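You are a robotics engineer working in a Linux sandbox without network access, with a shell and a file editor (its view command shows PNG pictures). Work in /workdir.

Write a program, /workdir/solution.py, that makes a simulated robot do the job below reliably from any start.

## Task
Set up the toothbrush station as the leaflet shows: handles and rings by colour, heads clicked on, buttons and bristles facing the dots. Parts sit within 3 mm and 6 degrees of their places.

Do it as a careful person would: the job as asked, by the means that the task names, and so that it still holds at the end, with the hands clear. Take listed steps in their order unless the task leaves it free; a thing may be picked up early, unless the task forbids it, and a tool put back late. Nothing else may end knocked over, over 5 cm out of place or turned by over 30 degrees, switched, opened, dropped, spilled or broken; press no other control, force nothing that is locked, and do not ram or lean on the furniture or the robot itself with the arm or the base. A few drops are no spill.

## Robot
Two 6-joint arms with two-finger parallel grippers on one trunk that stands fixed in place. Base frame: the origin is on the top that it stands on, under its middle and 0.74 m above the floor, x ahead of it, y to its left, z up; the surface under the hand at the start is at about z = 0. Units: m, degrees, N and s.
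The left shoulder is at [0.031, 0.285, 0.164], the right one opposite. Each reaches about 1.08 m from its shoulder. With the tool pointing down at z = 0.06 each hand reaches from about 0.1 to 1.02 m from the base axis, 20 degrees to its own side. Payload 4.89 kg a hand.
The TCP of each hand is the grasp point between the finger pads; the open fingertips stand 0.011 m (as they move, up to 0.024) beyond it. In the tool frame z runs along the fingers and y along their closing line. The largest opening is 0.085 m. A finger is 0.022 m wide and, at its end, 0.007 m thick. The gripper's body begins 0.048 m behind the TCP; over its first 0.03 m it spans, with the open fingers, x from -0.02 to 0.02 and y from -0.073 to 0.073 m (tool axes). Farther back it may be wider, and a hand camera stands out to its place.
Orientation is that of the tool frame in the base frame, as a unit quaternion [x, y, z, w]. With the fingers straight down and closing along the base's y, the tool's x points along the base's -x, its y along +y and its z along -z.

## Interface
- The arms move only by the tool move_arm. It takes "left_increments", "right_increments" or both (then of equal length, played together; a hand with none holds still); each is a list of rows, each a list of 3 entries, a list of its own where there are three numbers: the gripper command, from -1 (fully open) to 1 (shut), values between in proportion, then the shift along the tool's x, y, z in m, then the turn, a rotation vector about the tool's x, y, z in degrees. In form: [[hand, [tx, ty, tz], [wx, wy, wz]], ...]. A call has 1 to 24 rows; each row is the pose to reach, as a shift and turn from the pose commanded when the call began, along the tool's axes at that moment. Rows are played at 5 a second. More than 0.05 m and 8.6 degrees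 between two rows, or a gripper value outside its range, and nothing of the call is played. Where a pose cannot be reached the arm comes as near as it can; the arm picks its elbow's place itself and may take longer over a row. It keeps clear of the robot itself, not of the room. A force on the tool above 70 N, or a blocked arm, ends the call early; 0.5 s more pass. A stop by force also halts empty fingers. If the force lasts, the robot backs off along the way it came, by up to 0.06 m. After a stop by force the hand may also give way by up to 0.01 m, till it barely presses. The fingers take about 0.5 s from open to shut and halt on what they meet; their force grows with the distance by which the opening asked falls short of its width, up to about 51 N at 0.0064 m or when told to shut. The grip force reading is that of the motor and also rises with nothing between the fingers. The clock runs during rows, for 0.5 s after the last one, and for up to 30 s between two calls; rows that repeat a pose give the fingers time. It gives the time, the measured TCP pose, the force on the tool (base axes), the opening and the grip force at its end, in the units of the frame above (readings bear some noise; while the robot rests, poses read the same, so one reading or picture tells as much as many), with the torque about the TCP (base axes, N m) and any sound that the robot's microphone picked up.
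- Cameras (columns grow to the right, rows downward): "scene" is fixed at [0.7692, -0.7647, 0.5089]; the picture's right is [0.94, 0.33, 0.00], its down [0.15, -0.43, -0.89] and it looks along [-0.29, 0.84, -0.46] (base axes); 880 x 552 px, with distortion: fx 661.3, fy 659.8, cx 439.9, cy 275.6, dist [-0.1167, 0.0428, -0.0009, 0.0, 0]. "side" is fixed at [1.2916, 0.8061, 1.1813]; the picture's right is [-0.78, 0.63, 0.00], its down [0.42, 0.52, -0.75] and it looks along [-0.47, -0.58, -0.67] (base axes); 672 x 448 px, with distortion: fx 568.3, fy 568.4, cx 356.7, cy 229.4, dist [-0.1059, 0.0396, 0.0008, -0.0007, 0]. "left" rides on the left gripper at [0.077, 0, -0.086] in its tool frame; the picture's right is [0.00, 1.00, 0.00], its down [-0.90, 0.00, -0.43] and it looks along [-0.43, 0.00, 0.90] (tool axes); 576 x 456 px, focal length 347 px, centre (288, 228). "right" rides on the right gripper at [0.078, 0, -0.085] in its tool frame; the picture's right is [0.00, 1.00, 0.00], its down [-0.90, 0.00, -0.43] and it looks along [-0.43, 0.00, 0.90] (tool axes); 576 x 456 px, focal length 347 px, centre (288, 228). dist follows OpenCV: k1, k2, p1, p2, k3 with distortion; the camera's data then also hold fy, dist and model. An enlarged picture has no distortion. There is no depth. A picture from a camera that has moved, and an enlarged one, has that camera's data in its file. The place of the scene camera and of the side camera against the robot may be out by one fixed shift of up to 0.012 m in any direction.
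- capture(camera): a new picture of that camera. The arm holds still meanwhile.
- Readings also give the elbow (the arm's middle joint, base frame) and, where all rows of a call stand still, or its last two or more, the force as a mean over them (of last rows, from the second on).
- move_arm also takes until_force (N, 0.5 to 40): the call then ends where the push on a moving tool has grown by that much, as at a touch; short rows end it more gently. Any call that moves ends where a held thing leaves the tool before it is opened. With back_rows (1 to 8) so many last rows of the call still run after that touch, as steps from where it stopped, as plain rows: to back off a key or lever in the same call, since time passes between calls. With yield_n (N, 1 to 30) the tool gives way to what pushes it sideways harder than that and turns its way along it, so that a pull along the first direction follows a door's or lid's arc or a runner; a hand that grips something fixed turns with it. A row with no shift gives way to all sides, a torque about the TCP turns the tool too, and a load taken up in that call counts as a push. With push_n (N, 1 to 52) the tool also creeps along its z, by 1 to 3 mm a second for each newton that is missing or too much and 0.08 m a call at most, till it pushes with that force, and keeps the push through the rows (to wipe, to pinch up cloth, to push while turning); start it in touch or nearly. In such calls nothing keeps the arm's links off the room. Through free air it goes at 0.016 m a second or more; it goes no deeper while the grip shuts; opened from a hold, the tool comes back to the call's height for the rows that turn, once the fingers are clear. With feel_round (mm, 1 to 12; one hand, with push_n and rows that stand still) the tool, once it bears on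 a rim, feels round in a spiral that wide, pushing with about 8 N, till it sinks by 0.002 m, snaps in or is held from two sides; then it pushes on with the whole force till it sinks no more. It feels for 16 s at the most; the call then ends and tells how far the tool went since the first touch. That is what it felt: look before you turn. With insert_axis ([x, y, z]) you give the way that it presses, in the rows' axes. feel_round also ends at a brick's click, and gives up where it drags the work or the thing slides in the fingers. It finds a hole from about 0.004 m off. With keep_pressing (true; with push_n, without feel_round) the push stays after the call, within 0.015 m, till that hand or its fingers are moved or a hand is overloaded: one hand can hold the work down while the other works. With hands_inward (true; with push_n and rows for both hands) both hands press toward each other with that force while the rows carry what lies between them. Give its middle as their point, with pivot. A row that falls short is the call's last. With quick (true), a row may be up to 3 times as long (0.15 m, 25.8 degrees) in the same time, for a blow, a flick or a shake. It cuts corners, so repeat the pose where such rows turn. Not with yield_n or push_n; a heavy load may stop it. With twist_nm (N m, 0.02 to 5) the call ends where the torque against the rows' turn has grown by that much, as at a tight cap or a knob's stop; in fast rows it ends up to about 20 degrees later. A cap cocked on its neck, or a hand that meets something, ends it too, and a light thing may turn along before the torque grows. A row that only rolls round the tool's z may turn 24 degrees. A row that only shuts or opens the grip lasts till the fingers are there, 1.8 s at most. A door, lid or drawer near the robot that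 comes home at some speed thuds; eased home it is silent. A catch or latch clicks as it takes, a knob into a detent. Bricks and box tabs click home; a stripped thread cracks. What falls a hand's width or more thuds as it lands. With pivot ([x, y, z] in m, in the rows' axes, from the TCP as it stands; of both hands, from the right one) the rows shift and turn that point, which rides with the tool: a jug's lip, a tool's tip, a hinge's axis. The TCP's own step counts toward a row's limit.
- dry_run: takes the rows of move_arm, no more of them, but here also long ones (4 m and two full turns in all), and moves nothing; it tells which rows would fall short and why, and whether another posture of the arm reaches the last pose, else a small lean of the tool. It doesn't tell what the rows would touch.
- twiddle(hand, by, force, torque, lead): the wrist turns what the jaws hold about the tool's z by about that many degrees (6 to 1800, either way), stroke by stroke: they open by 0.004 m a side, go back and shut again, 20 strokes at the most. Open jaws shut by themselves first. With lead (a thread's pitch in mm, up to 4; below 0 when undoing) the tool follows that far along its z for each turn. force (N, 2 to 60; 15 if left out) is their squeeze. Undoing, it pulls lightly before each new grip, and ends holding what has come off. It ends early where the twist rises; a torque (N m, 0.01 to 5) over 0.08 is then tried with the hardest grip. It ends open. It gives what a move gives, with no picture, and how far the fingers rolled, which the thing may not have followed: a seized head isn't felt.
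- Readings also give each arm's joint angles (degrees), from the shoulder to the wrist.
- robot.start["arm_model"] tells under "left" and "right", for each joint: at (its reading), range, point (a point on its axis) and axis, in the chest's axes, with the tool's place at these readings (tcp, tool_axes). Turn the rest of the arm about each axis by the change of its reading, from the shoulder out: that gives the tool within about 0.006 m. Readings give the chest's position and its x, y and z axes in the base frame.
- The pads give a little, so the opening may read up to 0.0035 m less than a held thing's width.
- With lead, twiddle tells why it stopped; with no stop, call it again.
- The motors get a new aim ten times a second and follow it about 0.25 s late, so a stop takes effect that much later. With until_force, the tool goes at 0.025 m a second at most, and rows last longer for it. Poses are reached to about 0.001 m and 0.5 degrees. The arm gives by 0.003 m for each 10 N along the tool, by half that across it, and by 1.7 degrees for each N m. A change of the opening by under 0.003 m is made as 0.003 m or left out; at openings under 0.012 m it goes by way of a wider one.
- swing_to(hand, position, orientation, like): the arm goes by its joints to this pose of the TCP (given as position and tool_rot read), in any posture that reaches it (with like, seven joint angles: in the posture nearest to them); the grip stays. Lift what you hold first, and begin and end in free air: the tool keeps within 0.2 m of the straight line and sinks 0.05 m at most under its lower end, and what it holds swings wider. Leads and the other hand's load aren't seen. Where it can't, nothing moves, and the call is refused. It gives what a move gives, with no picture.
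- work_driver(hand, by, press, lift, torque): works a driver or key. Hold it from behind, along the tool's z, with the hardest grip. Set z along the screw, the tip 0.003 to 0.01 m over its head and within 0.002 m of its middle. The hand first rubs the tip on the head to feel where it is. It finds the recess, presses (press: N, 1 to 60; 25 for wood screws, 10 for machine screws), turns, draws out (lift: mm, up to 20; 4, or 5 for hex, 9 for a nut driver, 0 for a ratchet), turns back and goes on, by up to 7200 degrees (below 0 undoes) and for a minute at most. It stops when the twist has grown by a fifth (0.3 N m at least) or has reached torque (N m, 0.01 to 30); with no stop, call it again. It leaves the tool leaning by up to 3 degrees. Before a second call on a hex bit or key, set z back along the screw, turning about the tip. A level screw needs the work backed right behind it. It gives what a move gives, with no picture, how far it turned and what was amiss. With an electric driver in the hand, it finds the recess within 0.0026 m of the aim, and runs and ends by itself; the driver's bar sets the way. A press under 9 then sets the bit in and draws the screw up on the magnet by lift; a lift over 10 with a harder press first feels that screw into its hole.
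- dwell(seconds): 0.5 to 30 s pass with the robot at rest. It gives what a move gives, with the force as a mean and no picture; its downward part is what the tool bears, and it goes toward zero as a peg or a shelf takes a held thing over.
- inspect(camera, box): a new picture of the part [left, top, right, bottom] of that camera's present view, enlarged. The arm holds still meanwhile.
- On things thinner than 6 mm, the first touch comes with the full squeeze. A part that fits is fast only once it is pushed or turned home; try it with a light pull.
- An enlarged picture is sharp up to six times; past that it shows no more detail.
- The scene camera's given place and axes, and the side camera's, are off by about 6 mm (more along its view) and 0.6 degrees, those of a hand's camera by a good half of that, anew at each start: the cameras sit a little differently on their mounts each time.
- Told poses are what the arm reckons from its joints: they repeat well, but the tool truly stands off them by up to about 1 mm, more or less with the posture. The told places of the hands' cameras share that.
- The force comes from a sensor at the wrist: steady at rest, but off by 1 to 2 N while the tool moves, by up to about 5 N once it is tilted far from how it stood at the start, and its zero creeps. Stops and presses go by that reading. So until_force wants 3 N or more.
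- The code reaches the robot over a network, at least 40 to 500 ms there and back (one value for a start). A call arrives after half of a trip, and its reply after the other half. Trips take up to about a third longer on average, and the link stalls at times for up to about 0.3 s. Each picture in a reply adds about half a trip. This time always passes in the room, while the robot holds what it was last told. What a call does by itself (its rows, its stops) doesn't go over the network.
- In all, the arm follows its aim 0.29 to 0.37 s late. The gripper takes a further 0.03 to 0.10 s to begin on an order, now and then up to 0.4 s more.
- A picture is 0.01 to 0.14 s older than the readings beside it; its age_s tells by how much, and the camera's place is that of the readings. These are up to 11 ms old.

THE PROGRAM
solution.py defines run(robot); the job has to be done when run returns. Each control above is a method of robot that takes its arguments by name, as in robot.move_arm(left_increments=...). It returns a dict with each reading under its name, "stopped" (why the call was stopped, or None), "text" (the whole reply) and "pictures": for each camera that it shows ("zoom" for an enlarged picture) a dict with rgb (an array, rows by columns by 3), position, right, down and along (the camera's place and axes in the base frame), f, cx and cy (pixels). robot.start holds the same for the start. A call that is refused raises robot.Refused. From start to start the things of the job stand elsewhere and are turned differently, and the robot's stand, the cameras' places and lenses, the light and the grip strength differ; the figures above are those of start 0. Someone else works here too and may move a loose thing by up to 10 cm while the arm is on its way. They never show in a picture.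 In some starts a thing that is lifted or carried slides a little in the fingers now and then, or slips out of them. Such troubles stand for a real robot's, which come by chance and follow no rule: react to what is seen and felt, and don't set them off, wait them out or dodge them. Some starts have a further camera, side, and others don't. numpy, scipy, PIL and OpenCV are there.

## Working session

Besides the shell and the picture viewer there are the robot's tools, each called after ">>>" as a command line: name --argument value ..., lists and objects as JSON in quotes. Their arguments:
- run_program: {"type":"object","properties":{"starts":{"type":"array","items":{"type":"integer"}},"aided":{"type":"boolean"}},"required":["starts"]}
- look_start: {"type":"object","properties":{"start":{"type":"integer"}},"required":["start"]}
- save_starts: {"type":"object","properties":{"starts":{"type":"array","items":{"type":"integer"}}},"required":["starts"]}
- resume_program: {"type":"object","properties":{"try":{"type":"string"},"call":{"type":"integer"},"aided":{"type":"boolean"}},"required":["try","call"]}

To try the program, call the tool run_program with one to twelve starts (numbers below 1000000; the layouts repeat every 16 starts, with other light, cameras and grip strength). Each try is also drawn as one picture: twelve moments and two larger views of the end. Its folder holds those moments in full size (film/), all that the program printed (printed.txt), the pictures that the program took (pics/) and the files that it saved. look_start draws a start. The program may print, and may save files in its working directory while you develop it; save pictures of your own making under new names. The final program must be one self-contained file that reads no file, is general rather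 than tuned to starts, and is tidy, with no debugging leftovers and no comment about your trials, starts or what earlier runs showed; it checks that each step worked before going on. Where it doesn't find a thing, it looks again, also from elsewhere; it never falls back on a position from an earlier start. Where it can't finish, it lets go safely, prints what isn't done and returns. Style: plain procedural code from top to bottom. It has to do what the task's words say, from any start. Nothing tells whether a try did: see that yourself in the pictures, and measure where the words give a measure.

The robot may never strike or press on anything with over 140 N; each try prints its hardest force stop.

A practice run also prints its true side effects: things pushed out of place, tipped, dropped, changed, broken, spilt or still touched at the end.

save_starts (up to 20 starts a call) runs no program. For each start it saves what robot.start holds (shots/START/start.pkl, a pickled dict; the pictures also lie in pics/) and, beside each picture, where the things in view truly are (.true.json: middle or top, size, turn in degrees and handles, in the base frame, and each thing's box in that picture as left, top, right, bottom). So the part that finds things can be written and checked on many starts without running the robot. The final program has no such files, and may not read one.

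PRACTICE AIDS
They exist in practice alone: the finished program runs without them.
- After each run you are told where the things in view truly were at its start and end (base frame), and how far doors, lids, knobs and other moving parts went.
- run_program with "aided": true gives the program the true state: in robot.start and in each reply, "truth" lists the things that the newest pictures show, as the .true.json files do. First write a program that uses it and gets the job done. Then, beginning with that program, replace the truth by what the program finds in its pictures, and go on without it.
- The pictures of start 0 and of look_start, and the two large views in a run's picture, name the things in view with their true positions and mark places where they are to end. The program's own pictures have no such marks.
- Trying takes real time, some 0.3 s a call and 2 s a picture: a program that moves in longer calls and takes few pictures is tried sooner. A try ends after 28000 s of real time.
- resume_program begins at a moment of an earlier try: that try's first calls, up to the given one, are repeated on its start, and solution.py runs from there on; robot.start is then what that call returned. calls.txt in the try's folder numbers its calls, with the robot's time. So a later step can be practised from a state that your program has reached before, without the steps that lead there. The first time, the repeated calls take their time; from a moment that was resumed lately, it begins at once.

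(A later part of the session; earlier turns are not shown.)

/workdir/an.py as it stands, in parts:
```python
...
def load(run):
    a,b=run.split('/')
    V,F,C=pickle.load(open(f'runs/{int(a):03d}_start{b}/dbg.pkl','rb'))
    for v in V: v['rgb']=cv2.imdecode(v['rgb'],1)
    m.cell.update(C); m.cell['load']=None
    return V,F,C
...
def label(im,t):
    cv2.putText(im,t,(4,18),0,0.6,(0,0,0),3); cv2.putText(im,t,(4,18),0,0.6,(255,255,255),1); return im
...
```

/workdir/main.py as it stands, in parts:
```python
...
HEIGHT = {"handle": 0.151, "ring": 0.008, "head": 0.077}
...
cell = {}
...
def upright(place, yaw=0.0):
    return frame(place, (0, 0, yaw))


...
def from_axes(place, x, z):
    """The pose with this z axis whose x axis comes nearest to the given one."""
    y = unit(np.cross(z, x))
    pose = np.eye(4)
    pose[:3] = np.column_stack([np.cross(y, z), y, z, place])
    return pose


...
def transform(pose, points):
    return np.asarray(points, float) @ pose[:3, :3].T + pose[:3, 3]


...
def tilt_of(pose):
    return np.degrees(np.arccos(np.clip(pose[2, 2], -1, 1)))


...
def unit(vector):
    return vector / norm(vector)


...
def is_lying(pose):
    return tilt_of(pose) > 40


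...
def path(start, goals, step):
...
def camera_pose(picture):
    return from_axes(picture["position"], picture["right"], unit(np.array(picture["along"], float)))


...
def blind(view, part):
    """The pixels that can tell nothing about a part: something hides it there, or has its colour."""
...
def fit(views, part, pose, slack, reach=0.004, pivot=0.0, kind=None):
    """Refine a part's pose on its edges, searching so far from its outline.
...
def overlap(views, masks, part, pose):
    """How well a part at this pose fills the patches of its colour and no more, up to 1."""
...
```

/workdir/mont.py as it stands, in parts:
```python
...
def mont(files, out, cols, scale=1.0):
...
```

>>> run_program --starts '[1100,2201,3302,4403,5504,6605,7706,8807,9908,11009,12110,13211]'

```text
start 1100: the program ran to its end; ended at 835 s after 413 calls; force stops 0; side effects: none; picture: runs/024_start1100/film.png
truly, at the start (base frame, m): charging stand middle [0.528, -0.102, 0.025], turned 89.0 degrees; toothbrush handle middle [0.527, -0.392, 0.084], turned 114.0 degrees; marker ring middle [0.383, -0.128, 0.018], turned 89.0 degrees; toothbrush handle middle [0.417, -0.39, 0.084], turned 49.0 degrees; marker ring middle [0.385, -0.016, 0.018], turned 89.0 degrees; toothbrush handle middle [0.529, -0.317, 0.084], turned 89.0 degrees; marker ring middle [0.382, -0.184, 0.018], turned 89.0 degrees; toothbrush handle middle [0.419, -0.315, 0.084], turned 144.0 degrees; marker ring middle [0.384, -0.072, 0.018], turned 89.0 degrees; brush head middle [0.554, 0.097, 0.047], turned 89.0 degrees; brush head middle [0.556, 0.172, 0.047], turned 89.0 degrees; brush head middle [0.455, 0.099, 0.047], turned 89.0 degrees; brush head middle [0.456, 0.174, 0.047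], turned 89.0 degrees; blue work board middle [0.498, -0.102, 0.01], turned 89.0 degrees; leaflet middle [0.21, -0.108, 0.133], turned 90.0 degrees
truly, at the end (base frame, m): charging stand middle [0.528, -0.102, 0.025], turned 89.0 degrees; toothbrush handle middle [0.521, -0.192, 0.1], turned 90.0 degrees; marker ring middle [0.521, -0.191, 0.153], turned 89.0 degrees; toothbrush handle middle [0.523, -0.133, 0.1], turned 90.0 degrees; marker ring middle [0.524, -0.133, 0.153], turned 89.0 degrees; toothbrush handle middle [0.525, -0.072, 0.1], turned 89.0 degrees; marker ring middle [0.524, -0.072, 0.153], turned 88.0 degrees; toothbrush handle middle [0.526, -0.013, 0.1], turned 90.0 degrees; marker ring middle [0.525, -0.013, 0.153], turned 89.0 degrees; brush head middle [0.528, -0.013, 0.196], turned 89.0 degrees; brush head middle [0.525, -0.133, 0.196], turned 89.0 degrees; brush head middle [0.527, -0.072, 0.196], turned 89.0 degrees; brush head middle [0.523, -0.192, 0.196], turned 89.0 degrees; blue work board middle [0.498, -0.102, 0.01], turned 89.0 degrees; peg middle [0.425, 0.4, 0.008], turned 80.0 degrees; peg tray middle [0.31, 0.41, 0.015], turned 90.0 degrees
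The station is set up.

start 2201: the program ran to its end; ended at 1216 s after 622 calls; force stops 0; side effects: none; picture: runs/024_start2201/film.png
truly, at the start (base frame, m): charging stand middle [0.522, -0.12, 0.025], turned 91.0 degrees; toothbrush handle middle [0.531, -0.41, 0.084], turned 116.0 degrees; marker ring middle [0.377, -0.151, 0.018], turned 91.0 degrees; toothbrush handle middle [0.421, -0.412, 0.084], turned 51.0 degrees; marker ring middle [0.375, -0.039, 0.018], turned 91.0 degrees; toothbrush handle middle [0.53, -0.335, 0.084], turned 91.0 degrees; marker ring middle [0.378, -0.207, 0.018], turned 91.0 degrees; toothbrush handle middle [0.42, -0.337, 0.084], turned 146.0 degrees; marker ring middle [0.376, -0.095, 0.018], turned 91.0 degrees; brush head middle [0.541, 0.08, 0.047], turned 91.0 degrees; brush head middle [0.54, 0.155, 0.047], turned 91.0 degrees; brush head middle [0.441, 0.079, 0.047], turned 91.0 degrees; brush head middle [0.44, 0.154, 0.047], turned 91.0 degrees; blue work board middle [0.492, -0.121, 0.01], turned 91.0 degrees; leaflet middle [0.202, -0.088, 0.133], turned 91.0 degrees
truly, at the end (base frame, m): charging stand middle [0.522, -0.12, 0.025], turned 91.0 degrees; toothbrush handle middle [0.518, -0.209, 0.1], turned 91.0 degrees; marker ring middle [0.518, -0.21, 0.153], turned 91.0 degrees; toothbrush handle middle [0.518, -0.15, 0.1], turned 92.0 degrees; marker ring middle [0.518, -0.151, 0.153], turned 91.0 degrees; toothbrush handle middle [0.516, -0.089, 0.1], turned 92.0 degrees; marker ring middle [0.516, -0.089, 0.153], turned 87.0 degrees; toothbrush handle middle [0.516, -0.029, 0.1], turned 90.0 degrees; marker ring middle [0.516, -0.029, 0.153], turned 91.0 degrees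; brush head middle [0.518, -0.089, 0.196], turned 91.0 degrees; brush head middle [0.52, -0.209, 0.196], turned 91.0 degrees; brush head middle [0.518, -0.029, 0.196], turned 91.0 degrees; brush head middle [0.52, -0.15, 0.196], turned 91.0 degrees; blue work board middle [0.492, -0.121, 0.01], turned 91.0 degrees; peg middle [0.425, 0.4, 0.008], turned 80.0 degrees; peg tray middle [0.31, 0.41, 0.015], turned 90.0 degrees
The handle of the yellow brush: it slipped out of the fingers.
The handle of the pink brush: it slipped out of the fingers.
The ring of the yellow brush: it slipped out of the fingers.
The ring of the yellow brush: it can't be gripped.
The station is set up.

start 3302: the program ran to its end; ended at 738 s after 398 calls; force stops 0; side effects: none; picture: runs/024_start3302/film.png
truly, at the start (base frame, m): charging stand middle [0.535, -0.077, 0.025], turned 90.0 degrees; toothbrush handle middle [0.542, -0.367, 0.084], turned 115.0 degrees; marker ring middle [0.39, -0.107, 0.018], turned 90.0 degrees; toothbrush handle middle [0.432, -0.367, 0.084], turned 50.0 degrees; marker ring middle [0.39, 0.005, 0.018], turned 90.0 degrees; toothbrush handle middle [0.542, -0.292, 0.084], turned 90.0 degrees; marker ring middle [0.391, -0.163, 0.018], turned 90.0 degrees; toothbrush handle middle [0.432, -0.292, 0.084], turned 145.0 degrees; marker ring middle [0.39, -0.051, 0.018], turned 90.0 degrees; brush head middle [0.556, 0.123, 0.047], turned 90.0 degrees; brush head middle [0.556, 0.198, 0.047], turned 90.0 degrees; brush head middle [0.456, 0.123, 0.047], turned 90.0 degrees; brush head middle [0.456, 0.198, 0.047], turned 90.0 degrees; blue work board middle [0.505, -0.077, 0.01], turned 90.0 degrees; leaflet middle [0.203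, -0.103, 0.133], turned 87.0 degrees; peg middle [0.425, 0.4, 0.008], turned 80.0 degrees
truly, at the end (base frame, m): charging stand middle [0.535, -0.076, 0.025], turned 90.0 degrees; toothbrush handle middle [0.531, -0.166, 0.1], turned 90.0 degrees; marker ring middle [0.531, -0.166, 0.153], turned 90.0 degrees; toothbrush handle middle [0.531, -0.105, 0.1], turned 91.0 degrees; marker ring middle [0.531, -0.106, 0.153], turned 90.0 degrees; toothbrush handle middle [0.531, -0.046, 0.1], turned 90.0 degrees; marker ring middle [0.531, -0.046, 0.153], turned 90.0 degrees; toothbrush handle middle [0.53, 0.015, 0.1], turned 91.0 degrees; marker ring middle [0.53, 0.015, 0.153], turned 90.0 degrees; brush head middle [0.533, -0.046, 0.196], turned 91.0 degrees; brush head middle [0.533, -0.105, 0.196], turned 91.0 degrees; brush head middle [0.532, 0.015, 0.197], turned 91.0 degrees; brush head middle [0.533, -0.166, 0.196], turned 91.0 degrees; blue work board middle [0.505, -0.077, 0.01], turned 90.0 degrees; peg middle [0.425, 0.4, 0.008], turned 80.0 degrees; peg tray middle [0.31, 0.41, 0.015], turned 90.0 degrees
The station is set up.

start 4403: the program ran to its end; ended at 710 s after 382 calls; force stops 0; side effects: none; picture: runs/024_start4403/film.png
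truly, at the start (base frame, m): charging stand middle [0.537, -0.121, 0.025], turned 91.0 degrees; toothbrush handle middle [0.546, -0.411, 0.084], turned 116.0 degrees; marker ring middle [0.393, -0.152, 0.018], turned 91.0 degrees; toothbrush handle middle [0.436, -0.412, 0.084], turned 51.0 degrees; marker ring middle [0.391, -0.04, 0.018], turned 91.0 degrees; toothbrush handle middle [0.545, -0.336, 0.084], turned 91.0 degrees; marker ring middle [0.393, -0.208, 0.018], turned 91.0 degrees; toothbrush handle middle [0.435, -0.337, 0.084], turned 146.0 degrees; marker ring middle [0.392, -0.096, 0.018], turned 91.0 degrees; brush head middle [0.556, 0.079, 0.047], turned 91.0 degrees; brush head middle [0.555, 0.154, 0.047], turned 91.0 degrees; brush head middle [0.456, 0.078, 0.047], turned 91.0 degrees; brush head middle [0.455, 0.153, 0.047], turned 91.0 degrees; blue work board middle [0.507, -0.121, 0.01], turned 91.0 degrees; blue pyjama top middle [0.291, -0.592, 0.036], its own corners (two of the hem, then the upper outer ends) [[0.296, -0.671, 0.005], [0.286, -0.599, 0.005], [0.389, -0.543, 0.005], [0.214, -0.647, 0.005]], the middle of its top edge [0.312, -0.508, 0.009], 20% lying open; washing tub middle [0.3, -0.595, 0.042], turned 0.0 degrees
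truly, at the end (base frame, m): charging stand middle [0.538, -0.121, 0.025], turned 91.0 degrees; toothbrush handle middle [0.534, -0.21, 0.1], turned 90.0 degrees; marker ring middle [0.534, -0.21, 0.153], turned 91.0 degrees; toothbrush handle middle [0.533, -0.15, 0.1], turned 92.0 degrees; marker ring middle [0.533, -0.15, 0.153], turned 91.0 degrees; toothbrush handle middle [0.533, -0.091, 0.1], turned 91.0 degrees; marker ring middle [0.533, -0.092, 0.153], turned 91.0 degrees; toothbrush handle middle [0.532, -0.031, 0.1], turned 91.0 degrees; marker ring middle [0.532, -0.031, 0.153], turned 91.0 degrees; brush head middle [0.535, -0.091, 0.196], turned 92.0 degrees; brush head middle [0.536, -0.21, 0.196], turned 91.0 degrees; brush head middle [0.534, -0.031, 0.196], turned 92.0 degrees; brush head middle [0.535, -0.15, 0.196], turned 92.0 degrees; blue work board middle [0.507, -0.121, 0.01], turned 91.0 degrees; peg middle [0.425, 0.4, 0.008], turned 80.0 degrees; peg tray middle [0.31, 0.41, 0.015], turned 90.0 degrees
The station is set up.

start 5504: the program ran to its end; ended at 715 s after 394 calls; force stops 0; side effects: none; picture: runs/024_start5504/film.png
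truly, at the start (base frame, m): charging stand middle [0.54, -0.076, 0.025], turned 93.0 degrees; toothbrush handle middle [0.56, -0.365, 0.084], turned 118.0 degrees; marker ring middle [0.397, -0.112, 0.018], turned 93.0 degrees; toothbrush handle middle [0.451, -0.371, 0.084], turned 53.0 degrees; marker ring middle [0.391, -0.001, 0.018], turned 93.0 degrees; toothbrush handle middle [0.556, -0.29, 0.084], turned 93.0 degrees; marker ring middle [0.4, -0.168, 0.018], turned 93.0 degrees; toothbrush handle middle [0.447, -0.296, 0.084], turned 148.0 degrees; marker ring middle [0.394, -0.056, 0.018], turned 93.0 degrees; brush head middle [0.551, 0.125, 0.047], turned 93.0 degrees; brush head middle [0.548, 0.2, 0.047], turned 93.0 degrees; brush head middle [0.452, 0.12, 0.047], turned 93.0 degrees; brush head middle [0.448, 0.195, 0.047], turned 93.0 degrees; blue work board middle [0.51, -0.077, 0.01], turned 93.0 degrees; peg middle [0.425, 0.4, 0.008], turned 80.0 degrees; leaflet middle [0.207, -0.097, 0.133], turned 88.0 degrees
truly, at the end (base frame, m): charging stand middle [0.54, -0.076, 0.025], turned 93.0 degrees; toothbrush handle middle [0.541, -0.166, 0.1], turned 95.0 degrees; marker ring middle [0.541, -0.166, 0.153], turned 93.0 degrees; toothbrush handle middle [0.537, -0.107, 0.1], turned 94.0 degrees; marker ring middle [0.538, -0.107, 0.153], turned 93.0 degrees; toothbrush handle middle [0.534, -0.047, 0.1], turned 93.0 degrees; marker ring middle [0.534, -0.047, 0.153], turned 93.0 degrees; toothbrush handle middle [0.531, 0.013, 0.1], turned 94.0 degrees; marker ring middle [0.531, 0.014, 0.153], turned 93.0 degrees; brush head middle [0.536, -0.047, 0.196], turned 93.0 degrees; brush head middle [0.542, -0.166, 0.196], turned 93.0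 degrees; brush head middle [0.533, 0.013, 0.196], turned 93.0 degrees; brush head middle [0.539, -0.107, 0.196], turned 93.0 degrees; blue work board middle [0.51, -0.077, 0.01], turned 93.0 degrees; peg middle [0.425, 0.4, 0.008], turned 80.0 degrees; peg tray middle [0.31, 0.41, 0.015], turned 90.0 degrees
The station is set up.

start 6605: the program ran to its end; ended at 622 s after 372 calls; force stops 0; side effects: none; picture: runs/024_start6605/film.png
truly, at the start (base frame, m): charging stand middle [0.546, -0.085, 0.025], turned 92.0 degrees; toothbrush handle middle [0.562, -0.375, 0.084], turned 117.0 degrees; marker ring middle [0.402, -0.12, 0.018], turned 92.0 degrees; toothbrush handle middle [0.452, -0.379, 0.084], turned 52.0 degrees; marker ring middle [0.398, -0.008, 0.018], turned 92.0 degrees; toothbrush handle middle [0.559, -0.3, 0.084], turned 92.0 degrees; marker ring middle [0.404, -0.176, 0.018], turned 92.0 degrees; toothbrush handle middle [0.449, -0.304, 0.084], turned 147.0 degrees; marker ring middle [0.4, -0.064, 0.018], turned 92.0 degrees; brush head middle [0.56, 0.115, 0.047], turned 92.0 degrees; brush head middle [0.557, 0.19, 0.047], turned 92.0 degrees; brush head middle [0.46, 0.111, 0.047], turned 92.0 degrees; brush head middle [0.457, 0.186, 0.047], turned 92.0 degrees; blue work board middle [0.516, -0.087, 0.01], turned 92.0 degrees; blue pyjama top middle [0.291, -0.592, 0.036], its own corners (two of the hem, then the upper outer ends) [[0.296, -0.671, 0.005], [0.286, -0.599, 0.005], [0.389, -0.543, 0.005], [0.214, -0.647, 0.005]], the middle of its top edge [0.312, -0.508, 0.009], 20% lying open; washing tub middle [0.3, -0.595, 0.042], turned 0.0 degrees
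truly, at the end (base frame, m): charging stand middle [0.546, -0.085, 0.025], turned 92.0 degrees; toothbrush handle middle [0.545, -0.175, 0.1], turned 94.0 degrees; marker ring middle [0.546, -0.175, 0.153], turned 92.0 degrees; toothbrush handle middle [0.542, -0.114, 0.1], turned 93.0 degrees; marker ring middle [0.541, -0.114, 0.153], turned 92.0 degrees; toothbrush handle middle [0.541, -0.056, 0.1], turned 92.0 degrees; marker ring middle [0.541, -0.056, 0.153], turned 93.0 degrees; toothbrush handle middle [0.538, 0.004, 0.1], turned 93.0 degrees; marker ring middle [0.538, 0.004, 0.153], turned 92.0 degrees; brush head middle [0.543, -0.056, 0.196], turned 93.0 degrees; brush head middle [0.546, -0.175, 0.196], turned 93.0 degrees; brush head middle [0.54, 0.004, 0.196], turned 93.0 degrees; brush head middle [0.544, -0.114, 0.196], turned 92.0 degrees; blue work board middle [0.516, -0.086, 0.01], turned 92.0 degrees; peg middle [0.425, 0.4, 0.008], turned 80.0 degrees; peg tray middle [0.31, 0.41, 0.015], turned 90.0 degrees
The station is set up.

start 7706: the program ran to its end; ended at 633 s after 374 calls; force stops 0; side effects: none; picture: runs/024_start7706/film.png
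truly, at the start (base frame, m): charging stand middle [0.539, -0.052, 0.025], turned 93.0 degrees; toothbrush handle middle [0.557, -0.342, 0.084], turned 118.0 degrees; marker ring middle [0.395, -0.088, 0.018], turned 93.0 degrees; toothbrush handle middle [0.447, -0.347, 0.084], turned 53.0 degrees; marker ring middle [0.39, 0.024, 0.018], turned 93.0 degrees; toothbrush handle middle [0.553, -0.267, 0.084], turned 93.0 degrees; marker ring middle [0.398, -0.144, 0.018], turned 93.0 degrees; toothbrush handle middle [0.444, -0.272, 0.084], turned 148.0 degrees; marker ring middle [0.392, -0.032, 0.018], turned 93.0 degrees; brush head middle [0.551, 0.149, 0.047], turned 93.0 degrees; brush head middle [0.548, 0.224, 0.047], turned 93.0 degrees; brush head middle [0.451, 0.144, 0.047], turned 93.0 degrees; brush head middle [0.448, 0.219, 0.047], turned 93.0 degrees; blue work board middle [0.509, -0.053, 0.01], turned 93.0 degrees; peg middle [0.425, 0.4, 0.008], turned 80.0 degrees
truly, at the end (base frame, m): charging stand middle [0.539, -0.052, 0.025], turned 93.0 degrees; toothbrush handle middle [0.539, -0.142, 0.1], turned 94.0 degrees; marker ring middle [0.539, -0.143, 0.153], turned 93.0 degrees; toothbrush handle middle [0.535, -0.083, 0.1], turned 93.0 degrees; marker ring middle [0.536, -0.083, 0.153], turned 93.0 degrees; toothbrush handle middle [0.534, -0.022, 0.1], turned 93.0 degrees; marker ring middle [0.534, -0.023, 0.153], turned 93.0 degrees; toothbrush handle middle [0.53, 0.038, 0.1], turned 93.0 degrees; marker ring middle [0.53, 0.038, 0.153], turned 93.0 degrees; brush head middle [0.536, -0.022, 0.196], turned 93.0 degrees; brush head middle [0.54, -0.142, 0.196], turned 94.0 degrees; brush head middle [0.532, 0.038, 0.196], turned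 94.0 degrees; brush head middle [0.537, -0.083, 0.196], turned 94.0 degrees; blue work board middle [0.509, -0.053, 0.01], turned 93.0 degrees; peg middle [0.425, 0.4, 0.008], turned 80.0 degrees; peg tray middle [0.31, 0.41, 0.015], turned 90.0 degrees
The station is set up.

start 8807: the program ran to its end; ended at 673 s after 379 calls; force stops 0; side effects: none; picture: runs/024_start8807/film.png
truly, at the start (base frame, m): charging stand middle [0.545, -0.063, 0.025], turned 91.0 degrees; toothbrush handle middle [0.556, -0.353, 0.084], turned 116.0 degrees; marker ring middle [0.401, -0.095, 0.018], turned 91.0 degrees; toothbrush handle middle [0.446, -0.355, 0.084], turned 51.0 degrees; marker ring middle [0.398, 0.017, 0.018], turned 91.0 degrees; toothbrush handle middle [0.555, -0.278, 0.084], turned 91.0 degrees; marker ring middle [0.402, -0.151, 0.018], turned 91.0 degrees; toothbrush handle middle [0.445, -0.28, 0.084], turned 146.0 degrees; marker ring middle [0.399, -0.039, 0.018], turned 91.0 degrees; brush head middle [0.562, 0.138, 0.047], turned 91.0 degrees; brush head middle [0.561, 0.213, 0.047], turned 91.0 degrees; brush head middle [0.462, 0.135, 0.047], turned 91.0 degrees; brush head middle [0.461, 0.21, 0.047], turned 91.0 degrees; blue work board middle [0.515, -0.063, 0.01], turned 91.0 degrees; leaflet middle [0.22, -0.114, 0.133], turned 90.0 degrees; peg middle [0.425, 0.4, 0.008], turned 80.0 degrees
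truly, at the end (base frame, m): charging stand middle [0.545, -0.063, 0.025], turned 91.0 degrees; toothbrush handle middle [0.542, -0.152, 0.1], turned 93.0 degrees; marker ring middle [0.542, -0.152, 0.153], turned 91.0 degrees; toothbrush handle middle [0.541, -0.092, 0.1], turned 92.0 degrees; marker ring middle [0.541, -0.092, 0.153], turned 92.0 degrees; toothbrush handle middle [0.54, -0.033, 0.1], turned 91.0 degrees; marker ring middle [0.54, -0.033, 0.153], turned 91.0 degrees; toothbrush handle middle [0.538, 0.027, 0.1], turned 91.0 degrees; marker ring middle [0.538, 0.027, 0.153], turned 91.0 degrees; brush head middle [0.542, -0.033, 0.196], turned 91.0 degrees; brush head middle [0.544, -0.152, 0.197], turned 91.0 degrees; brush head middle [0.54, 0.027, 0.196], turned 91.0 degrees; brush head middle [0.543, -0.092, 0.196], turned 91.0 degrees; blue work board middle [0.515, -0.063, 0.01], turned 91.0 degrees; peg middle [0.425, 0.4, 0.008], turned 80.0 degrees; peg tray middle [0.31, 0.41, 0.015], turned 90.0 degrees
The station is set up.

start 9908: the program ran to its end; ended at 669 s after 391 calls; force stops 0; side effects: none; picture: runs/024_start9908/film.png
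truly, at the start (base frame, m): charging stand middle [0.529, -0.049, 0.025], turned 91.0 degrees; toothbrush handle middle [0.538, -0.339, 0.084], turned 116.0 degrees; marker ring middle [0.384, -0.08, 0.018], turned 91.0 degrees; toothbrush handle middle [0.428, -0.34, 0.084], turned 51.0 degrees; marker ring middle [0.383, 0.032, 0.018], turned 91.0 degrees; toothbrush handle middle [0.537, -0.264, 0.084], turned 91.0 degrees; marker ring middle [0.385, -0.136, 0.018], turned 91.0 degrees; toothbrush handle middle [0.427, -0.265, 0.084], turned 146.0 degrees; marker ring middle [0.383, -0.024, 0.018], turned 91.0 degrees; brush head middle [0.548, 0.151, 0.047], turned 91.0 degrees; brush head middle [0.547, 0.226, 0.047], turned 91.0 degrees; brush head middle [0.448, 0.15, 0.047], turned 91.0 degrees; brush head middle [0.447, 0.225, 0.047], turned 91.0 degrees; peg middle [0.425, 0.4, 0.008], turned 80.0 degrees; blue work board middle [0.499, -0.049, 0.01], turned 91.0 degrees; leaflet middle [0.203, -0.13, 0.133], turned 88.0 degrees
truly, at the end (base frame, m): charging stand middle [0.529, -0.049, 0.025], turned 91.0 degrees; toothbrush handle middle [0.526, -0.14, 0.1], turned 93.0 degrees; marker ring middle [0.526, -0.139, 0.153], turned 91.0 degrees; toothbrush handle middle [0.524, -0.08, 0.1], turned 92.0 degrees; marker ring middle [0.524, -0.08, 0.153], turned 90.0 degrees; toothbrush handle middle [0.523, -0.02, 0.1], turned 91.0 degrees; marker ring middle [0.523, -0.019, 0.153], turned 91.0 degrees; toothbrush handle middle [0.523, 0.04, 0.1], turned 91.0 degrees; marker ring middle [0.523, 0.041, 0.153], turned 91.0 degrees; brush head middle [0.525, -0.02, 0.196], turned 90.0 degrees; brush head middle [0.527, -0.14, 0.196], turned 91.0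 degrees; brush head middle [0.525, 0.04, 0.196], turned 91.0 degrees; brush head middle [0.526, -0.08, 0.196], turned 90.0 degrees; blue work board middle [0.499, -0.049, 0.01], turned 91.0 degrees; peg middle [0.425, 0.4, 0.008], turned 80.0 degrees; peg tray middle [0.31, 0.41, 0.015], turned 90.0 degrees
The handle of the teal brush: it can't be gripped.
The station is set up.

start 11009: the program ran to its end; ended at 687 s after 398 calls; force stops 0; side effects: none; picture: runs/024_start11009/film.png
truly, at the start (base frame, m): charging stand middle [0.536, -0.113, 0.025], turned 90.0 degrees; toothbrush handle middle [0.54, -0.403, 0.084], turned 115.0 degrees; marker ring middle [0.391, -0.142, 0.018], turned 90.0 degrees; toothbrush handle middle [0.43, -0.403, 0.084], turned 50.0 degrees; marker ring middle [0.391, -0.03, 0.018], turned 90.0 degrees; toothbrush handle middle [0.54, -0.328, 0.084], turned 90.0 degrees; marker ring middle [0.391, -0.198, 0.018], turned 90.0 degrees; toothbrush handle middle [0.43, -0.328, 0.084], turned 145.0 degrees; marker ring middle [0.391, -0.086, 0.018], turned 90.0 degrees; brush head middle [0.559, 0.087, 0.047], turned 90.0 degrees; brush head middle [0.559, 0.162, 0.047], turned 90.0 degrees; brush head middle [0.459, 0.087, 0.047], turned 90.0 degrees; brush head middle [0.459, 0.162, 0.047], turned 90.0 degrees; blue work board middle [0.506, -0.113, 0.01], turned 90.0 degrees; leaflet middle [0.208, -0.156, 0.133], turned 92.0 degrees; blue pyjama top middle [0.291, -0.592, 0.036], its own corners (two of the hem, then the upper outer ends) [[0.296, -0.671, 0.005], [0.286, -0.599, 0.005], [0.389, -0.543, 0.005], [0.214, -0.647, 0.005]], the middle of its top edge [0.312, -0.508, 0.009], 20%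 lying open
truly, at the end (base frame, m): charging stand middle [0.536, -0.113, 0.025], turned 90.0 degrees; toothbrush handle middle [0.531, -0.204, 0.1], turned 89.0 degrees; marker ring middle [0.531, -0.204, 0.153], turned 90.0 degrees; toothbrush handle middle [0.53, -0.143, 0.1], turned 91.0 degrees; marker ring middle [0.531, -0.143, 0.153], turned 90.0 degrees; toothbrush handle middle [0.532, -0.083, 0.1], turned 90.0 degrees; marker ring middle [0.532, -0.082, 0.153], turned 90.0 degrees; toothbrush handle middle [0.532, -0.024, 0.1], turned 90.0 degrees; marker ring middle [0.532, -0.024, 0.153], turned 90.0 degrees; brush head middle [0.534, -0.024, 0.196], turned 90.0 degrees; brush head middle [0.532, -0.143, 0.196], turned 90.0 degrees; brush head middle [0.534, -0.083, 0.196], turned 90.0 degrees; brush head middle [0.533, -0.204, 0.196], turned 90.0 degrees; blue work board middle [0.506, -0.113, 0.01], turned 90.0 degrees; peg middle [0.425, 0.4, 0.008], turned 80.0 degrees; peg tray middle [0.31, 0.41, 0.015], turned 90.0 degrees
The station is set up.

start 12110: the program ran to its end; ended at 630 s after 372 calls; force stops 0; side effects: none; picture: runs/024_start12110/film.png
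truly, at the start (base frame, m): charging stand middle [0.544, -0.083, 0.025], turned 91.0 degrees; toothbrush handle middle [0.552, -0.373, 0.084], turned 116.0 degrees; marker ring middle [0.399, -0.114, 0.018], turned 91.0 degrees; toothbrush handle middle [0.442, -0.375, 0.084], turned 51.0 degrees; marker ring middle [0.398, -0.002, 0.018], turned 91.0 degrees; toothbrush handle middle [0.551, -0.298, 0.084], turned 91.0 degrees; marker ring middle [0.4, -0.17, 0.018], turned 91.0 degrees; toothbrush handle middle [0.441, -0.3, 0.084], turned 146.0 degrees; marker ring middle [0.399, -0.058, 0.018], turned 91.0 degrees; brush head middle [0.564, 0.117, 0.047], turned 91.0 degrees; brush head middle [0.563, 0.192, 0.047], turned 91.0 degrees; brush head middle [0.464, 0.116, 0.047], turned 91.0 degrees; brush head middle [0.463, 0.191, 0.047], turned 91.0 degrees; blue work board middle [0.514, -0.084, 0.01], turned 91.0 degrees; blue pyjama top middle [0.291, -0.592, 0.036], its own corners (two of the hem, then the upper outer ends) [[0.296, -0.671, 0.005], [0.286, -0.599, 0.005], [0.389, -0.543, 0.005], [0.214, -0.647, 0.005]], the middle of its top edge [0.312, -0.508, 0.009], 20% lying open; washing tub middle [0.3, -0.595, 0.042], turned 0.0 degrees
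truly, at the end (base frame, m): charging stand middle [0.544, -0.083, 0.025], turned 91.0 degrees; toothbrush handle middle [0.541, -0.172, 0.1], turned 92.0 degrees; marker ring middle [0.541, -0.172, 0.153], turned 91.0 degrees; toothbrush handle middle [0.54, -0.113, 0.1], turned 91.0 degrees; marker ring middle [0.54, -0.113, 0.153], turned 91.0 degrees; toothbrush handle middle [0.539, -0.052, 0.1], turned 91.0 degrees; marker ring middle [0.539, -0.053, 0.153], turned 79.0 degrees; toothbrush handle middle [0.539, 0.007, 0.1], turned 91.0 degrees; marker ring middle [0.539, 0.007, 0.153], turned 91.0 degrees; brush head middle [0.541, -0.052, 0.196], turned 91.0 degrees; brush head middle [0.543, -0.172, 0.196], turned 91.0 degrees; brush head middle [0.541, 0.007, 0.196], turned 92.0 degrees; brush head middle [0.542, -0.113, 0.196], turned 91.0 degrees; blue work board middle [0.514, -0.084, 0.01], turned 91.0 degrees; peg middle [0.425, 0.4, 0.008], turned 80.0 degrees; peg tray middle [0.31, 0.41, 0.015], turned 90.0 degrees
The station is set up.

start 13211: the program ran to its end; ended at 996 s after 470 calls; force stops 0; side effects: none; picture: runs/024_start13211/film.png
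truly, at the start (base frame, m): charging stand middle [0.533, -0.111, 0.025], turned 90.0 degrees; toothbrush handle middle [0.54, -0.401, 0.084], turned 115.0 degrees; marker ring middle [0.388, -0.141, 0.018], turned 90.0 degrees; toothbrush handle middle [0.43, -0.402, 0.084], turned 50.0 degrees; marker ring middle [0.388, -0.029, 0.018], turned 90.0 degrees; toothbrush handle middle [0.539, -0.326, 0.084], turned 90.0 degrees; marker ring middle [0.389, -0.197, 0.018], turned 90.0 degrees; toothbrush handle middle [0.429, -0.327, 0.084], turned 145.0 degrees; marker ring middle [0.388, -0.085, 0.018], turned 90.0 degrees; brush head middle [0.554, 0.089, 0.047], turned 90.0 degrees; brush head middle [0.554, 0.164, 0.047], turned 90.0 degrees; brush head middle [0.454, 0.089, 0.047], turned 90.0 degrees; brush head middle [0.454, 0.164, 0.047], turned 90.0 degrees; blue work board middle [0.503, -0.111, 0.01], turned 90.0 degrees; leaflet middle [0.214, -0.114, 0.133], turned 92.0 degrees; peg middle [0.425, 0.4, 0.008], turned 80.0 degrees
truly, at the end (base frame, m): charging stand middle [0.533, -0.111, 0.025], turned 90.0 degrees; toothbrush handle middle [0.53, -0.201, 0.1], turned 89.0 degrees; marker ring middle [0.53, -0.201, 0.153], turned 90.0 degrees; toothbrush handle middle [0.528, -0.142, 0.1], turned 91.0 degrees; marker ring middle [0.528, -0.141, 0.153], turned 90.0 degrees; toothbrush handle middle [0.528, -0.082, 0.1], turned 91.0 degrees; marker ring middle [0.529, -0.082, 0.153], turned 90.0 degrees; toothbrush handle middle [0.528, -0.02, 0.1], turned 91.0 degrees; marker ring middle [0.528, -0.02, 0.153], turned 90.0 degrees; brush head middle [0.53, -0.082, 0.196], turned 91.0 degrees; brush head middle [0.53, -0.142, 0.196], turned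 90.0 degrees; brush head middle [0.53, -0.02, 0.196], turned 91.0 degrees; brush head middle [0.532, -0.201, 0.196], turned 90.0 degrees; blue work board middle [0.503, -0.111, 0.01], turned 90.0 degrees; peg middle [0.425, 0.4, 0.008], turned 80.0 degrees; peg tray middle [0.31, 0.41, 0.015], turned 90.0 degrees
The head of the pink brush: it slipped out of the fingers.
The station is set up.
```

View /workdir/runs/024_start2201/film.png

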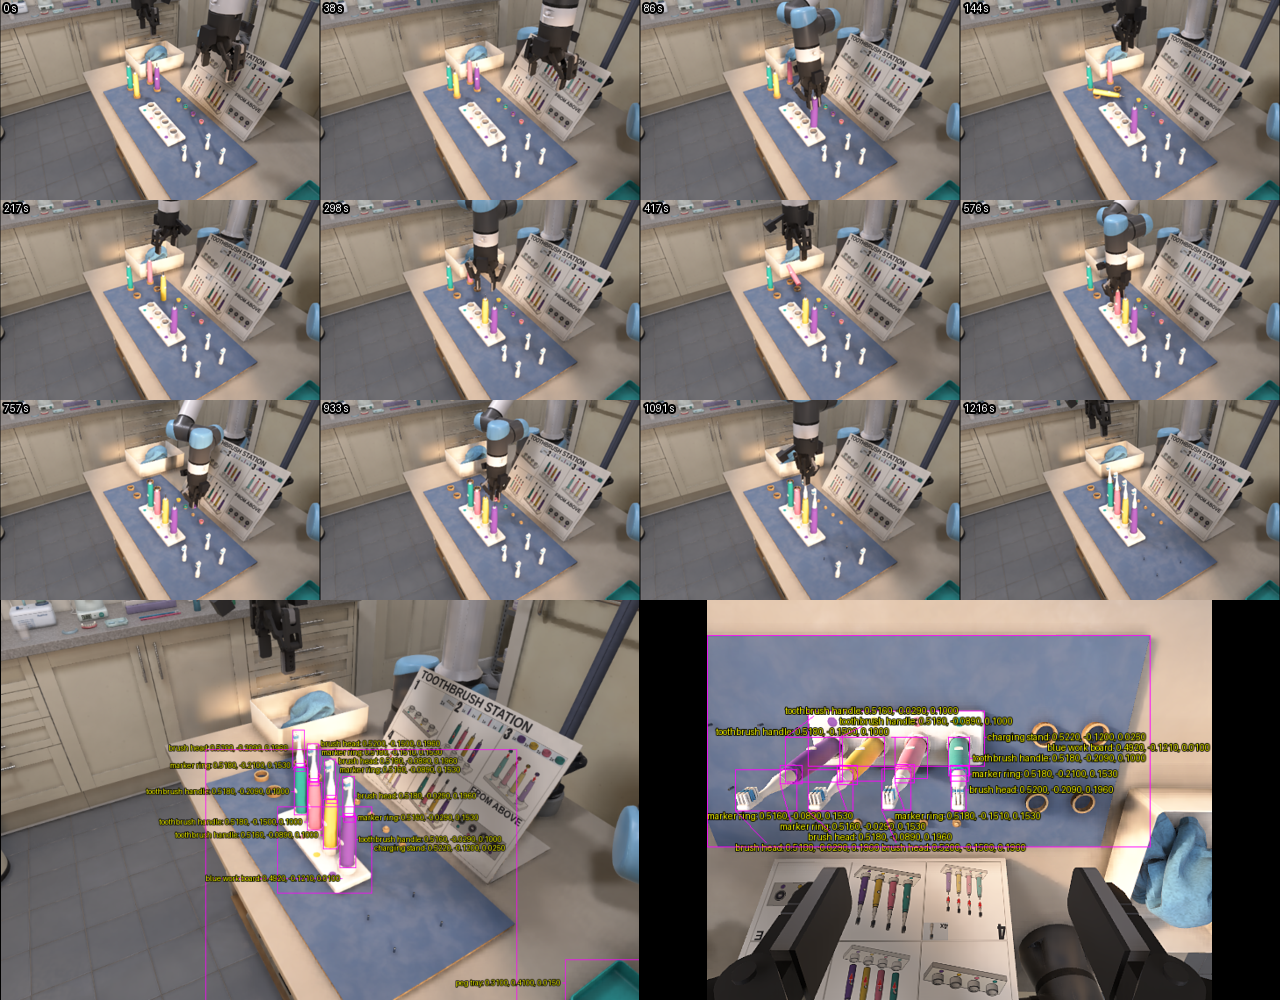

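```bash
cd /workdir; ls runs/024_start9908 runs/024_start9908/film; ls runs/024_start9908/pics | grep -v json | tr '\n' ' ' | cut -c1-1500; echo; grep -n "inspect\|capture" runs/024_start9908/calls.txt | cut -d: -f2 | sed -n 22,50p | tr '\n' ';'; cat mont.py
```

```text
runs/024_start9908:
calls.txt
film
film.png
pics
printed.txt
solution.py

runs/024_start9908/film:
00_0s.png
01_22s.png
02_50s.png
03_91s.png
04_120s.png
05_153s.png
06_196s.png
07_248s.png
08_313s.png
09_437s.png
10_539s.png
11_669s.png
000_left.png 000_right.png 000_scene.png 000_side.png 004_right.png 007_zoom.png 009_zoom.png 012_zoom.png 014_zoom.png 017_zoom.png 019_zoom.png 022_zoom.png 026_right.png 028_right.png 030_right.png 033_right.png 035_right.png 038_zoom.png 044_zoom.png 047_right.png 049_zoom.png 057_zoom.png 068_zoom.png 083_zoom.png 085_zoom.png 091_zoom.png 094_zoom.png 096_zoom.png 108_zoom.png 113_zoom.png 119_right.png 123_zoom.png 125_right.png 132_zoom.png 142_zoom.png 154_zoom.png 165_zoom.png 167_zoom.png 171_right.png 174_right.png 176_right.png 178_right.png 180_right.png 182_zoom.png 189_zoom.png 191_zoom.png 193_zoom.png 200_zoom.png 209_zoom.png 211_zoom.png 221_zoom.png 224_zoom.png 231_zoom.png 233_zoom.png 235_zoom.png 240_zoom.png 243_zoom.png 250_zoom.png 252_zoom.png 254_zoom.png 260_zoom.png 263_zoom.png 269_zoom.png 271_zoom.png 274_zoom.png 281_zoom.png 284_zoom.png 295_zoom.png 297_zoom.png 299_zoom.png 304_zoom.png 308_zoom.png 327_zoom.png 330_zoom.png 339_zoom.png 342_zoom.png 362_zoom.png 365_zoom.png 369_zoom.png 371_zoom.png 380_zoom.png 383_zoom.png 402_zoom.png 404_zoom.png 410_zoom.png 415_zoom.png 437_zoom.png 

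72 132.7 s inspect;74 137.0 s inspect;76 139.5 s inspect;86 156.3 s inspect;90 168.8 s inspect;95 177.4 s capture;98 186.6 s inspect;100 189.3 s capture;106 201.9 s inspect;114 221.7 s inspect;125 244.0 s inspect;134 263.2 s inspect;136 267.4 s inspect;140 276.3 s capture;142 278.2 s capture;144 280.1 s capture;146 282.0 s capture;148 283.9 s capture;150 290.4 s inspect;156 300.1 s inspect;158 303.8 s inspect;160 306.9 s inspect;166 319.2 s inspect;174 337.3 s inspect;176 342.2 s inspect;185 352.9 s inspect;188 359.2 s inspect;194 370.4 s inspect;196 371.6 s inspect;import sys, cv2, numpy as np
def mont(files, out, cols, scale=1.0):
    ims=[cv2.imread(f) if isinstance(f,str) else f for f in files]
    ims=[cv2.resize(i,None,fx=scale,fy=scale,interpolation=cv2.INTER_AREA if scale<1 else cv2.INTER_CUBIC) for i in ims]
    h=max(i.shape[0] for i in ims); w=max(i.shape[1] for i in ims)
    rows=(len(ims)+cols-1)//cols
    M=np.zeros((rows*h,cols*w,3),np.uint8)
    for k,i in enumerate(ims):
        M[(k//cols)*h:(k//cols)*h+i.shape[0],(k%cols)*w:(k%cols)*w+i.shape[1]]=i
    cv2.imwrite(out,M)
if __name__=='__main__':
    mont(sys.argv[4:],sys.argv[1],int(sys.argv[2]),float(sys.argv[3]))
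```

```bash
cd /workdir; P=runs/024_start9908/pics; python3 mont.py m1.png 3 0.7 $P/035_right.png $P/167_zoom.png $P/180_right.png $P/182_zoom.png $P/189_zoom.png $P/191_zoom.png
python3 - <<'P'
import glob,cv2
from mont import mont
from an import label
ims=[]
for d in sorted(glob.glob('runs/024_*')):
    f=sorted(glob.glob(d+'/pics/*_zoom.png'))[-1]
    ims.append(label(cv2.imread(f),d[-10:]))
mont(ims,'m2.png',4,0.55)
P
```

```text
(no output)
```

View /workdir/m1.png

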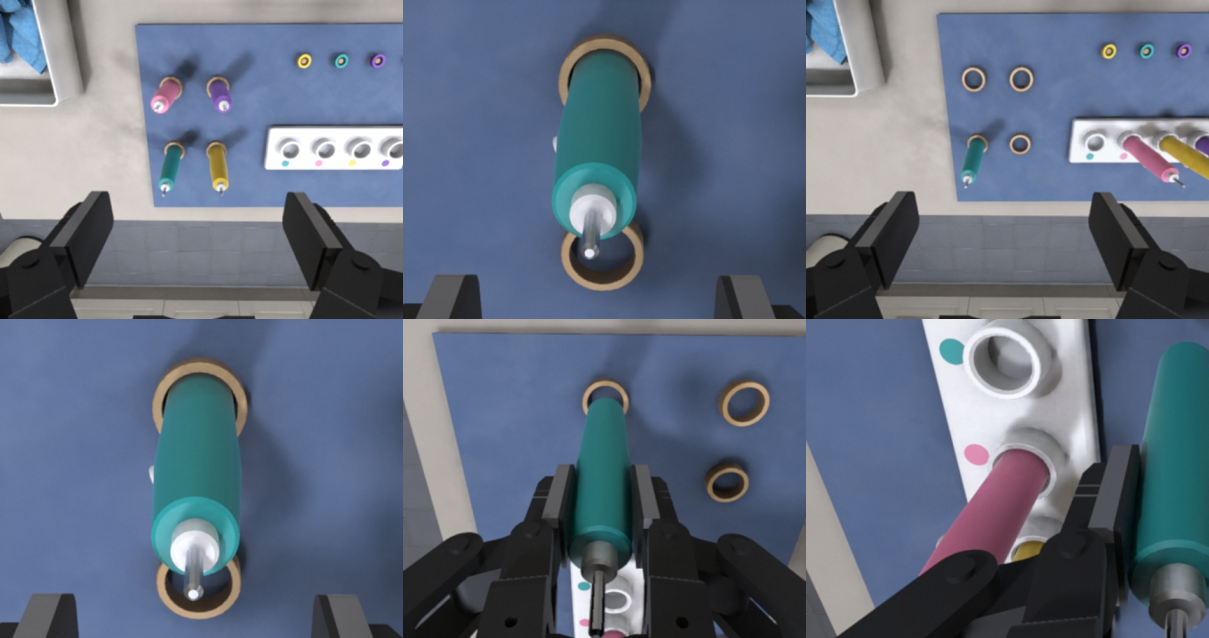

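View /workdir/m2.png

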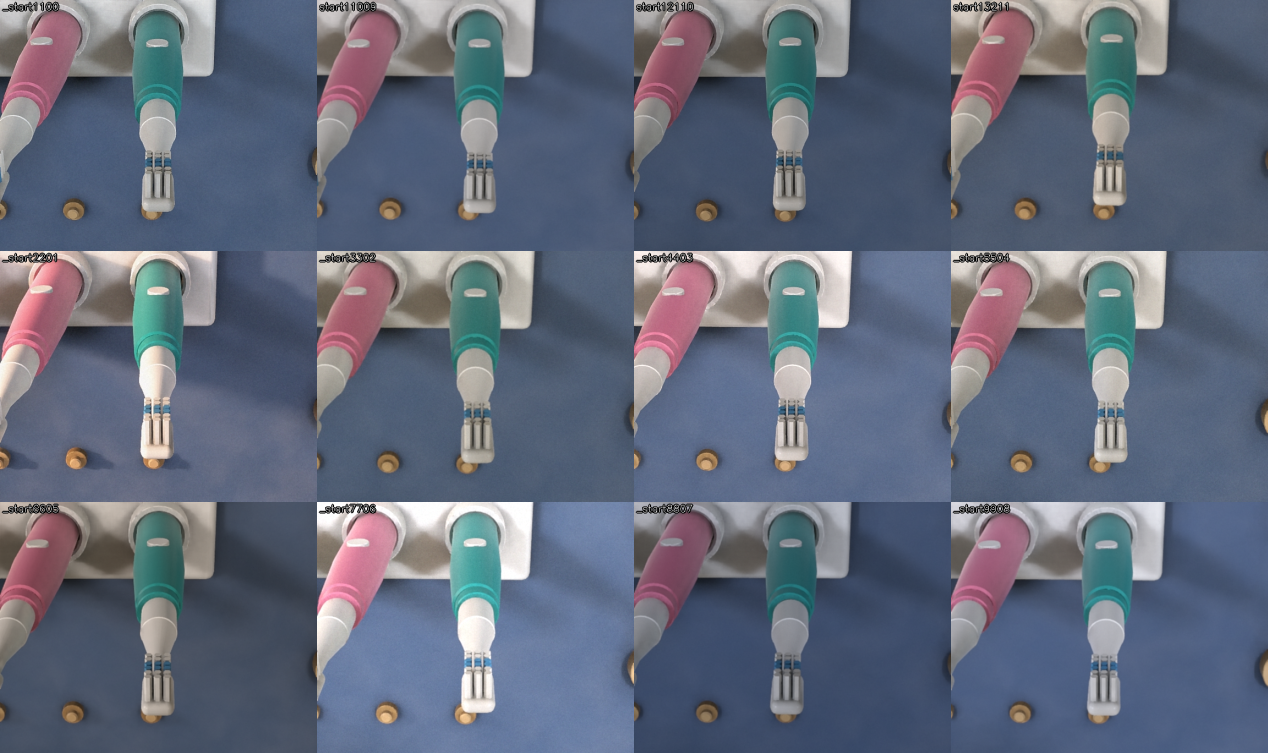

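```bash
cd /workdir; python3 - <<'P'
import json
from an import *
P='runs/024_start9908/pics/'
for n in ('167','182'):
    j=json.load(open(P+n+'_zoom.json')); 
    if n=='167': print({k:j[k] for k in list(j)[:12]})
    cam=m.camera_pose(j); mount=m.from_axes((0.078,0,-0.085),(0,1,0),m.unit(np.array([-0.43,0,0.9])))
    v={'tool':cam@np.linalg.inv(mount),'camera':cam,'f':j['f'],'rgb':cv2.imread(P+n+'_zoom.png')[...,::-1].copy(),'centre':np.array([j['cx'],j['cy']])-0.5,'gain':np.ones(3,np.float32),'opening':0.042,'maps':{}}
    stand={'kind':'stand','colour':'white','pose':m.upright((0.524,-0.05,0.024),1)}
    part={'kind':'handle','colour':'teal','pose':m.upright((0.537,-0.339,0.008),-89)}
    m.cell.update(things=[stand,part],stand=stand,board=m.upright((0.499,-0.049,0.008),1),blue=0.2,load=None)
    print(n,'tool',np.round(v['tool'][:3,3]*1e3,1))
    for slack in ((5,5,0,0,0,0),(5,5,3,0,0,0),(5,5,3,3,3,0)):
        T,q=m.fit([v],part,part['pose'],slack,0.006,0.075); T,q=m.fit([v],part,T,slack,0.006,0.075)
        print('  ',slack,np.round(m.transform(T,(0,0,0.075))*1e3,1),'tilt %.1f'%m.tilt_of(T),np.round(T[:2,2]*57.3,1),'q %.2f'%q,'ov %.2f'%m.overlap([v],[m.blind(v,part)],part,T))
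P
grep -h "best#.* pick .*handle" runs/01[4567]_*/dbg.txt | grep "tilt 0.0" | sed 's/.*q=\([0-9.]*\).*/\1/' | sort -n | awk '{a[NR]=$1} END{print NR, a[1],a[2],a[3],a[4],a[5],a[int(NR/10)],a[int(NR/2)]}'
grep -h "best#.* pick .*ring" runs/01[4567]_*/dbg.txt | grep "tilt 0.0" | grep "tilt 0 \[" | sed 's/.*q=\([0-9.]*\).*/\1/' | sort -n | awk '{a[NR]=$1} END{print NR, a[1],a[2],a[3],a[4],a[5],a[int(NR/10)],a[int(NR/2)]}'
grep -h "best#.* pick .*head" runs/01[4567]_*/dbg.txt | grep "tilt 0.0" | grep "tilt 0 \[" | sed 's/.*q=\([0-9.]*\).*/\1/' | sort -n | awk '{a[NR]=$1} END{print NR, a[1],a[2],a[3],a[4],a[5],a[int(NR/10)],a[int(NR/2)]}'
```

```text
{'position': [0.5351, -0.4168, 0.2927], 'right': [-0.9996, -0.0233, -0.017], 'down': [-0.0284, 0.907, 0.4202], 'along': [0.0057, 0.4205, -0.9073], 'f': 1024.1, 'cx': 292.4, 'cy': 310.7, 'age_s': 0.046}
167 tool [ 534.8 -339.8  206.8]
   (5, 5, 0, 0, 0, 0) [ 539.5 -346.2   83. ] tilt 0.0 [0. 0.] q 0.69 ov 0.80
   (5, 5, 3, 0, 0, 0) [ 539.5 -345.1   80.6] tilt 0.0 [0. 0.] q 0.83 ov 0.81
   (5, 5, 3, 3, 3, 0) [ 539.5 -345.3   81.5] tilt 0.4 [ 0.1 -0.3] q 0.86 ov 0.81
182 tool [ 537.1 -340.5  198.5]
   (5, 5, 0, 0, 0, 0) [ 539.5 -346.2   83. ] tilt 0.0 [0. 0.] q 0.66 ov 0.80
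   (5, 5, 3, 0, 0, 0) [ 539.5 -345.1   80.9] tilt 0.0 [0. 0.] q 0.81 ov 0.81
   (5, 5, 3, 3, 3, 0) [ 539.4 -345.1   81.4] tilt 0.3 [ 0.1 -0.3] q 0.81 ov 0.81
86 0.71 0.78 0.78 0.79 0.79 0.81 0.92
78 0.81 0.84 0.85 0.85 0.85 0.86 0.93
115 0.58 0.58 0.59 0.60 0.61 0.65 0.75
```

```bash
cd /workdir; cat > /tmp/t6.py <<'P'
import sys; sys.path.insert(0,'/workdir')
from an import *
import glob,re,collections
res=collections.defaultdict(list)
for d in sorted(glob.glob('runs/01[4567]_*')+glob.glob('runs/02[0123]_*')):
    V,F,C=pickle.load(open(d+'/dbg.pkl','rb'))
    for who,vs,part,p0,slack,a,k,T,q in F:
        if who!='fit_loose' or slack[2]==0 or m.is_lying(p0): continue
        name={'handle':'toothbrush handle','ring':'marker ring','head':'brush head'}[part['kind']]
        ts=[t for j in vs for t in (V[j].get('truth') or []) if t['name']==name]
        if not ts: continue
        mid=m.transform(T,(0,0,m.HEIGHT[part['kind']]/2)); t=min(ts,key=lambda t:np.linalg.norm(t['centre']-mid))
        if t['tilt']>2 or np.linalg.norm((t['centre']-mid)[:2])>0.01: continue
        res[part['kind'],V[vs[0]]['who'],'first' if len(V[vs[0]]['state']['things'])==1 else 'later'].append(((mid[2]-t['centre'][2])*1e3,m.tilt_of(T)))
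for k in sorted(res):
    r=np.array(res[k]); print(k,len(r),'dz',np.round(np.percentile(r[:,0],[0,2,50,98,100]),1),'tilt',np.round(np.percentile(r[:,1],[50,90,98,100]),1))
P
python3 /tmp/t6.py
```

```text
('handle', 'look_closer', 'later') 14 dz [-1.  -0.9 -0.3  0.1  0.1] tilt [0.1 0.3 0.3 0.3]
('handle', 'survey', 'first') 81 dz [-1.4 -1.3  0.4  7.1  7.4] tilt [0.5 1.  2.  2.4]
('handle', 'survey', 'later') 23 dz [-1.2 -1.1 -0.2  6.   6. ] tilt [0.4 1.  1.3 1.4]
('head', 'look_closer', 'later') 37 dz [-1.9 -1.7 -0.6  0.2  0.4] tilt [0.5 0.9 4.6 4.7]
('head', 'survey', 'first') 79 dz [-1.8 -1.6 -0.1  1.2  1.5] tilt [0.5 4.2 5.8 7.6]
('head', 'survey', 'later') 373 dz [-1.8 -1.5 -0.3  1.4  2.3] tilt [0.6 4.2 6.  8.3]
('ring', 'look_closer', 'later') 38 dz [-1.2 -1.1 -0.6  0.3  0.4] tilt [2.3 5.  5.7 5.9]
('ring', 'survey', 'first') 101 dz [-5.8 -5.   0.3  5.3  6.2] tilt [ 1.5 10.2 60.2 63.7]
('ring', 'survey', 'later') 275 dz [-6.6 -3.5  0.6  6.4  9.7] tilt [ 1.2  8.9 36.  42.8]
```

```bash
cd /workdir; python3 - <<'P'
import glob,cv2,re
from mont import mont
from an import label
d='runs/024_start2201'
calls=[l.split() for l in open(d+'/calls.txt') if 'inspect' in l or 'capture' in l]
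fs=[f for f in sorted(glob.glob(d+'/pics/*.png')) if '/000_' not in f]
sel=[(c,f) for c,f in zip(calls,fs) if 775<float(c[1])<915 and 'zoom' in f]
mont([label(cv2.imread(f),c[0]+' t'+c[1]) for c,f in sel][:15],'m1.png',5,0.42)
print(len(calls),len(fs),len(sel))
P
```

```text
135 135 14
```

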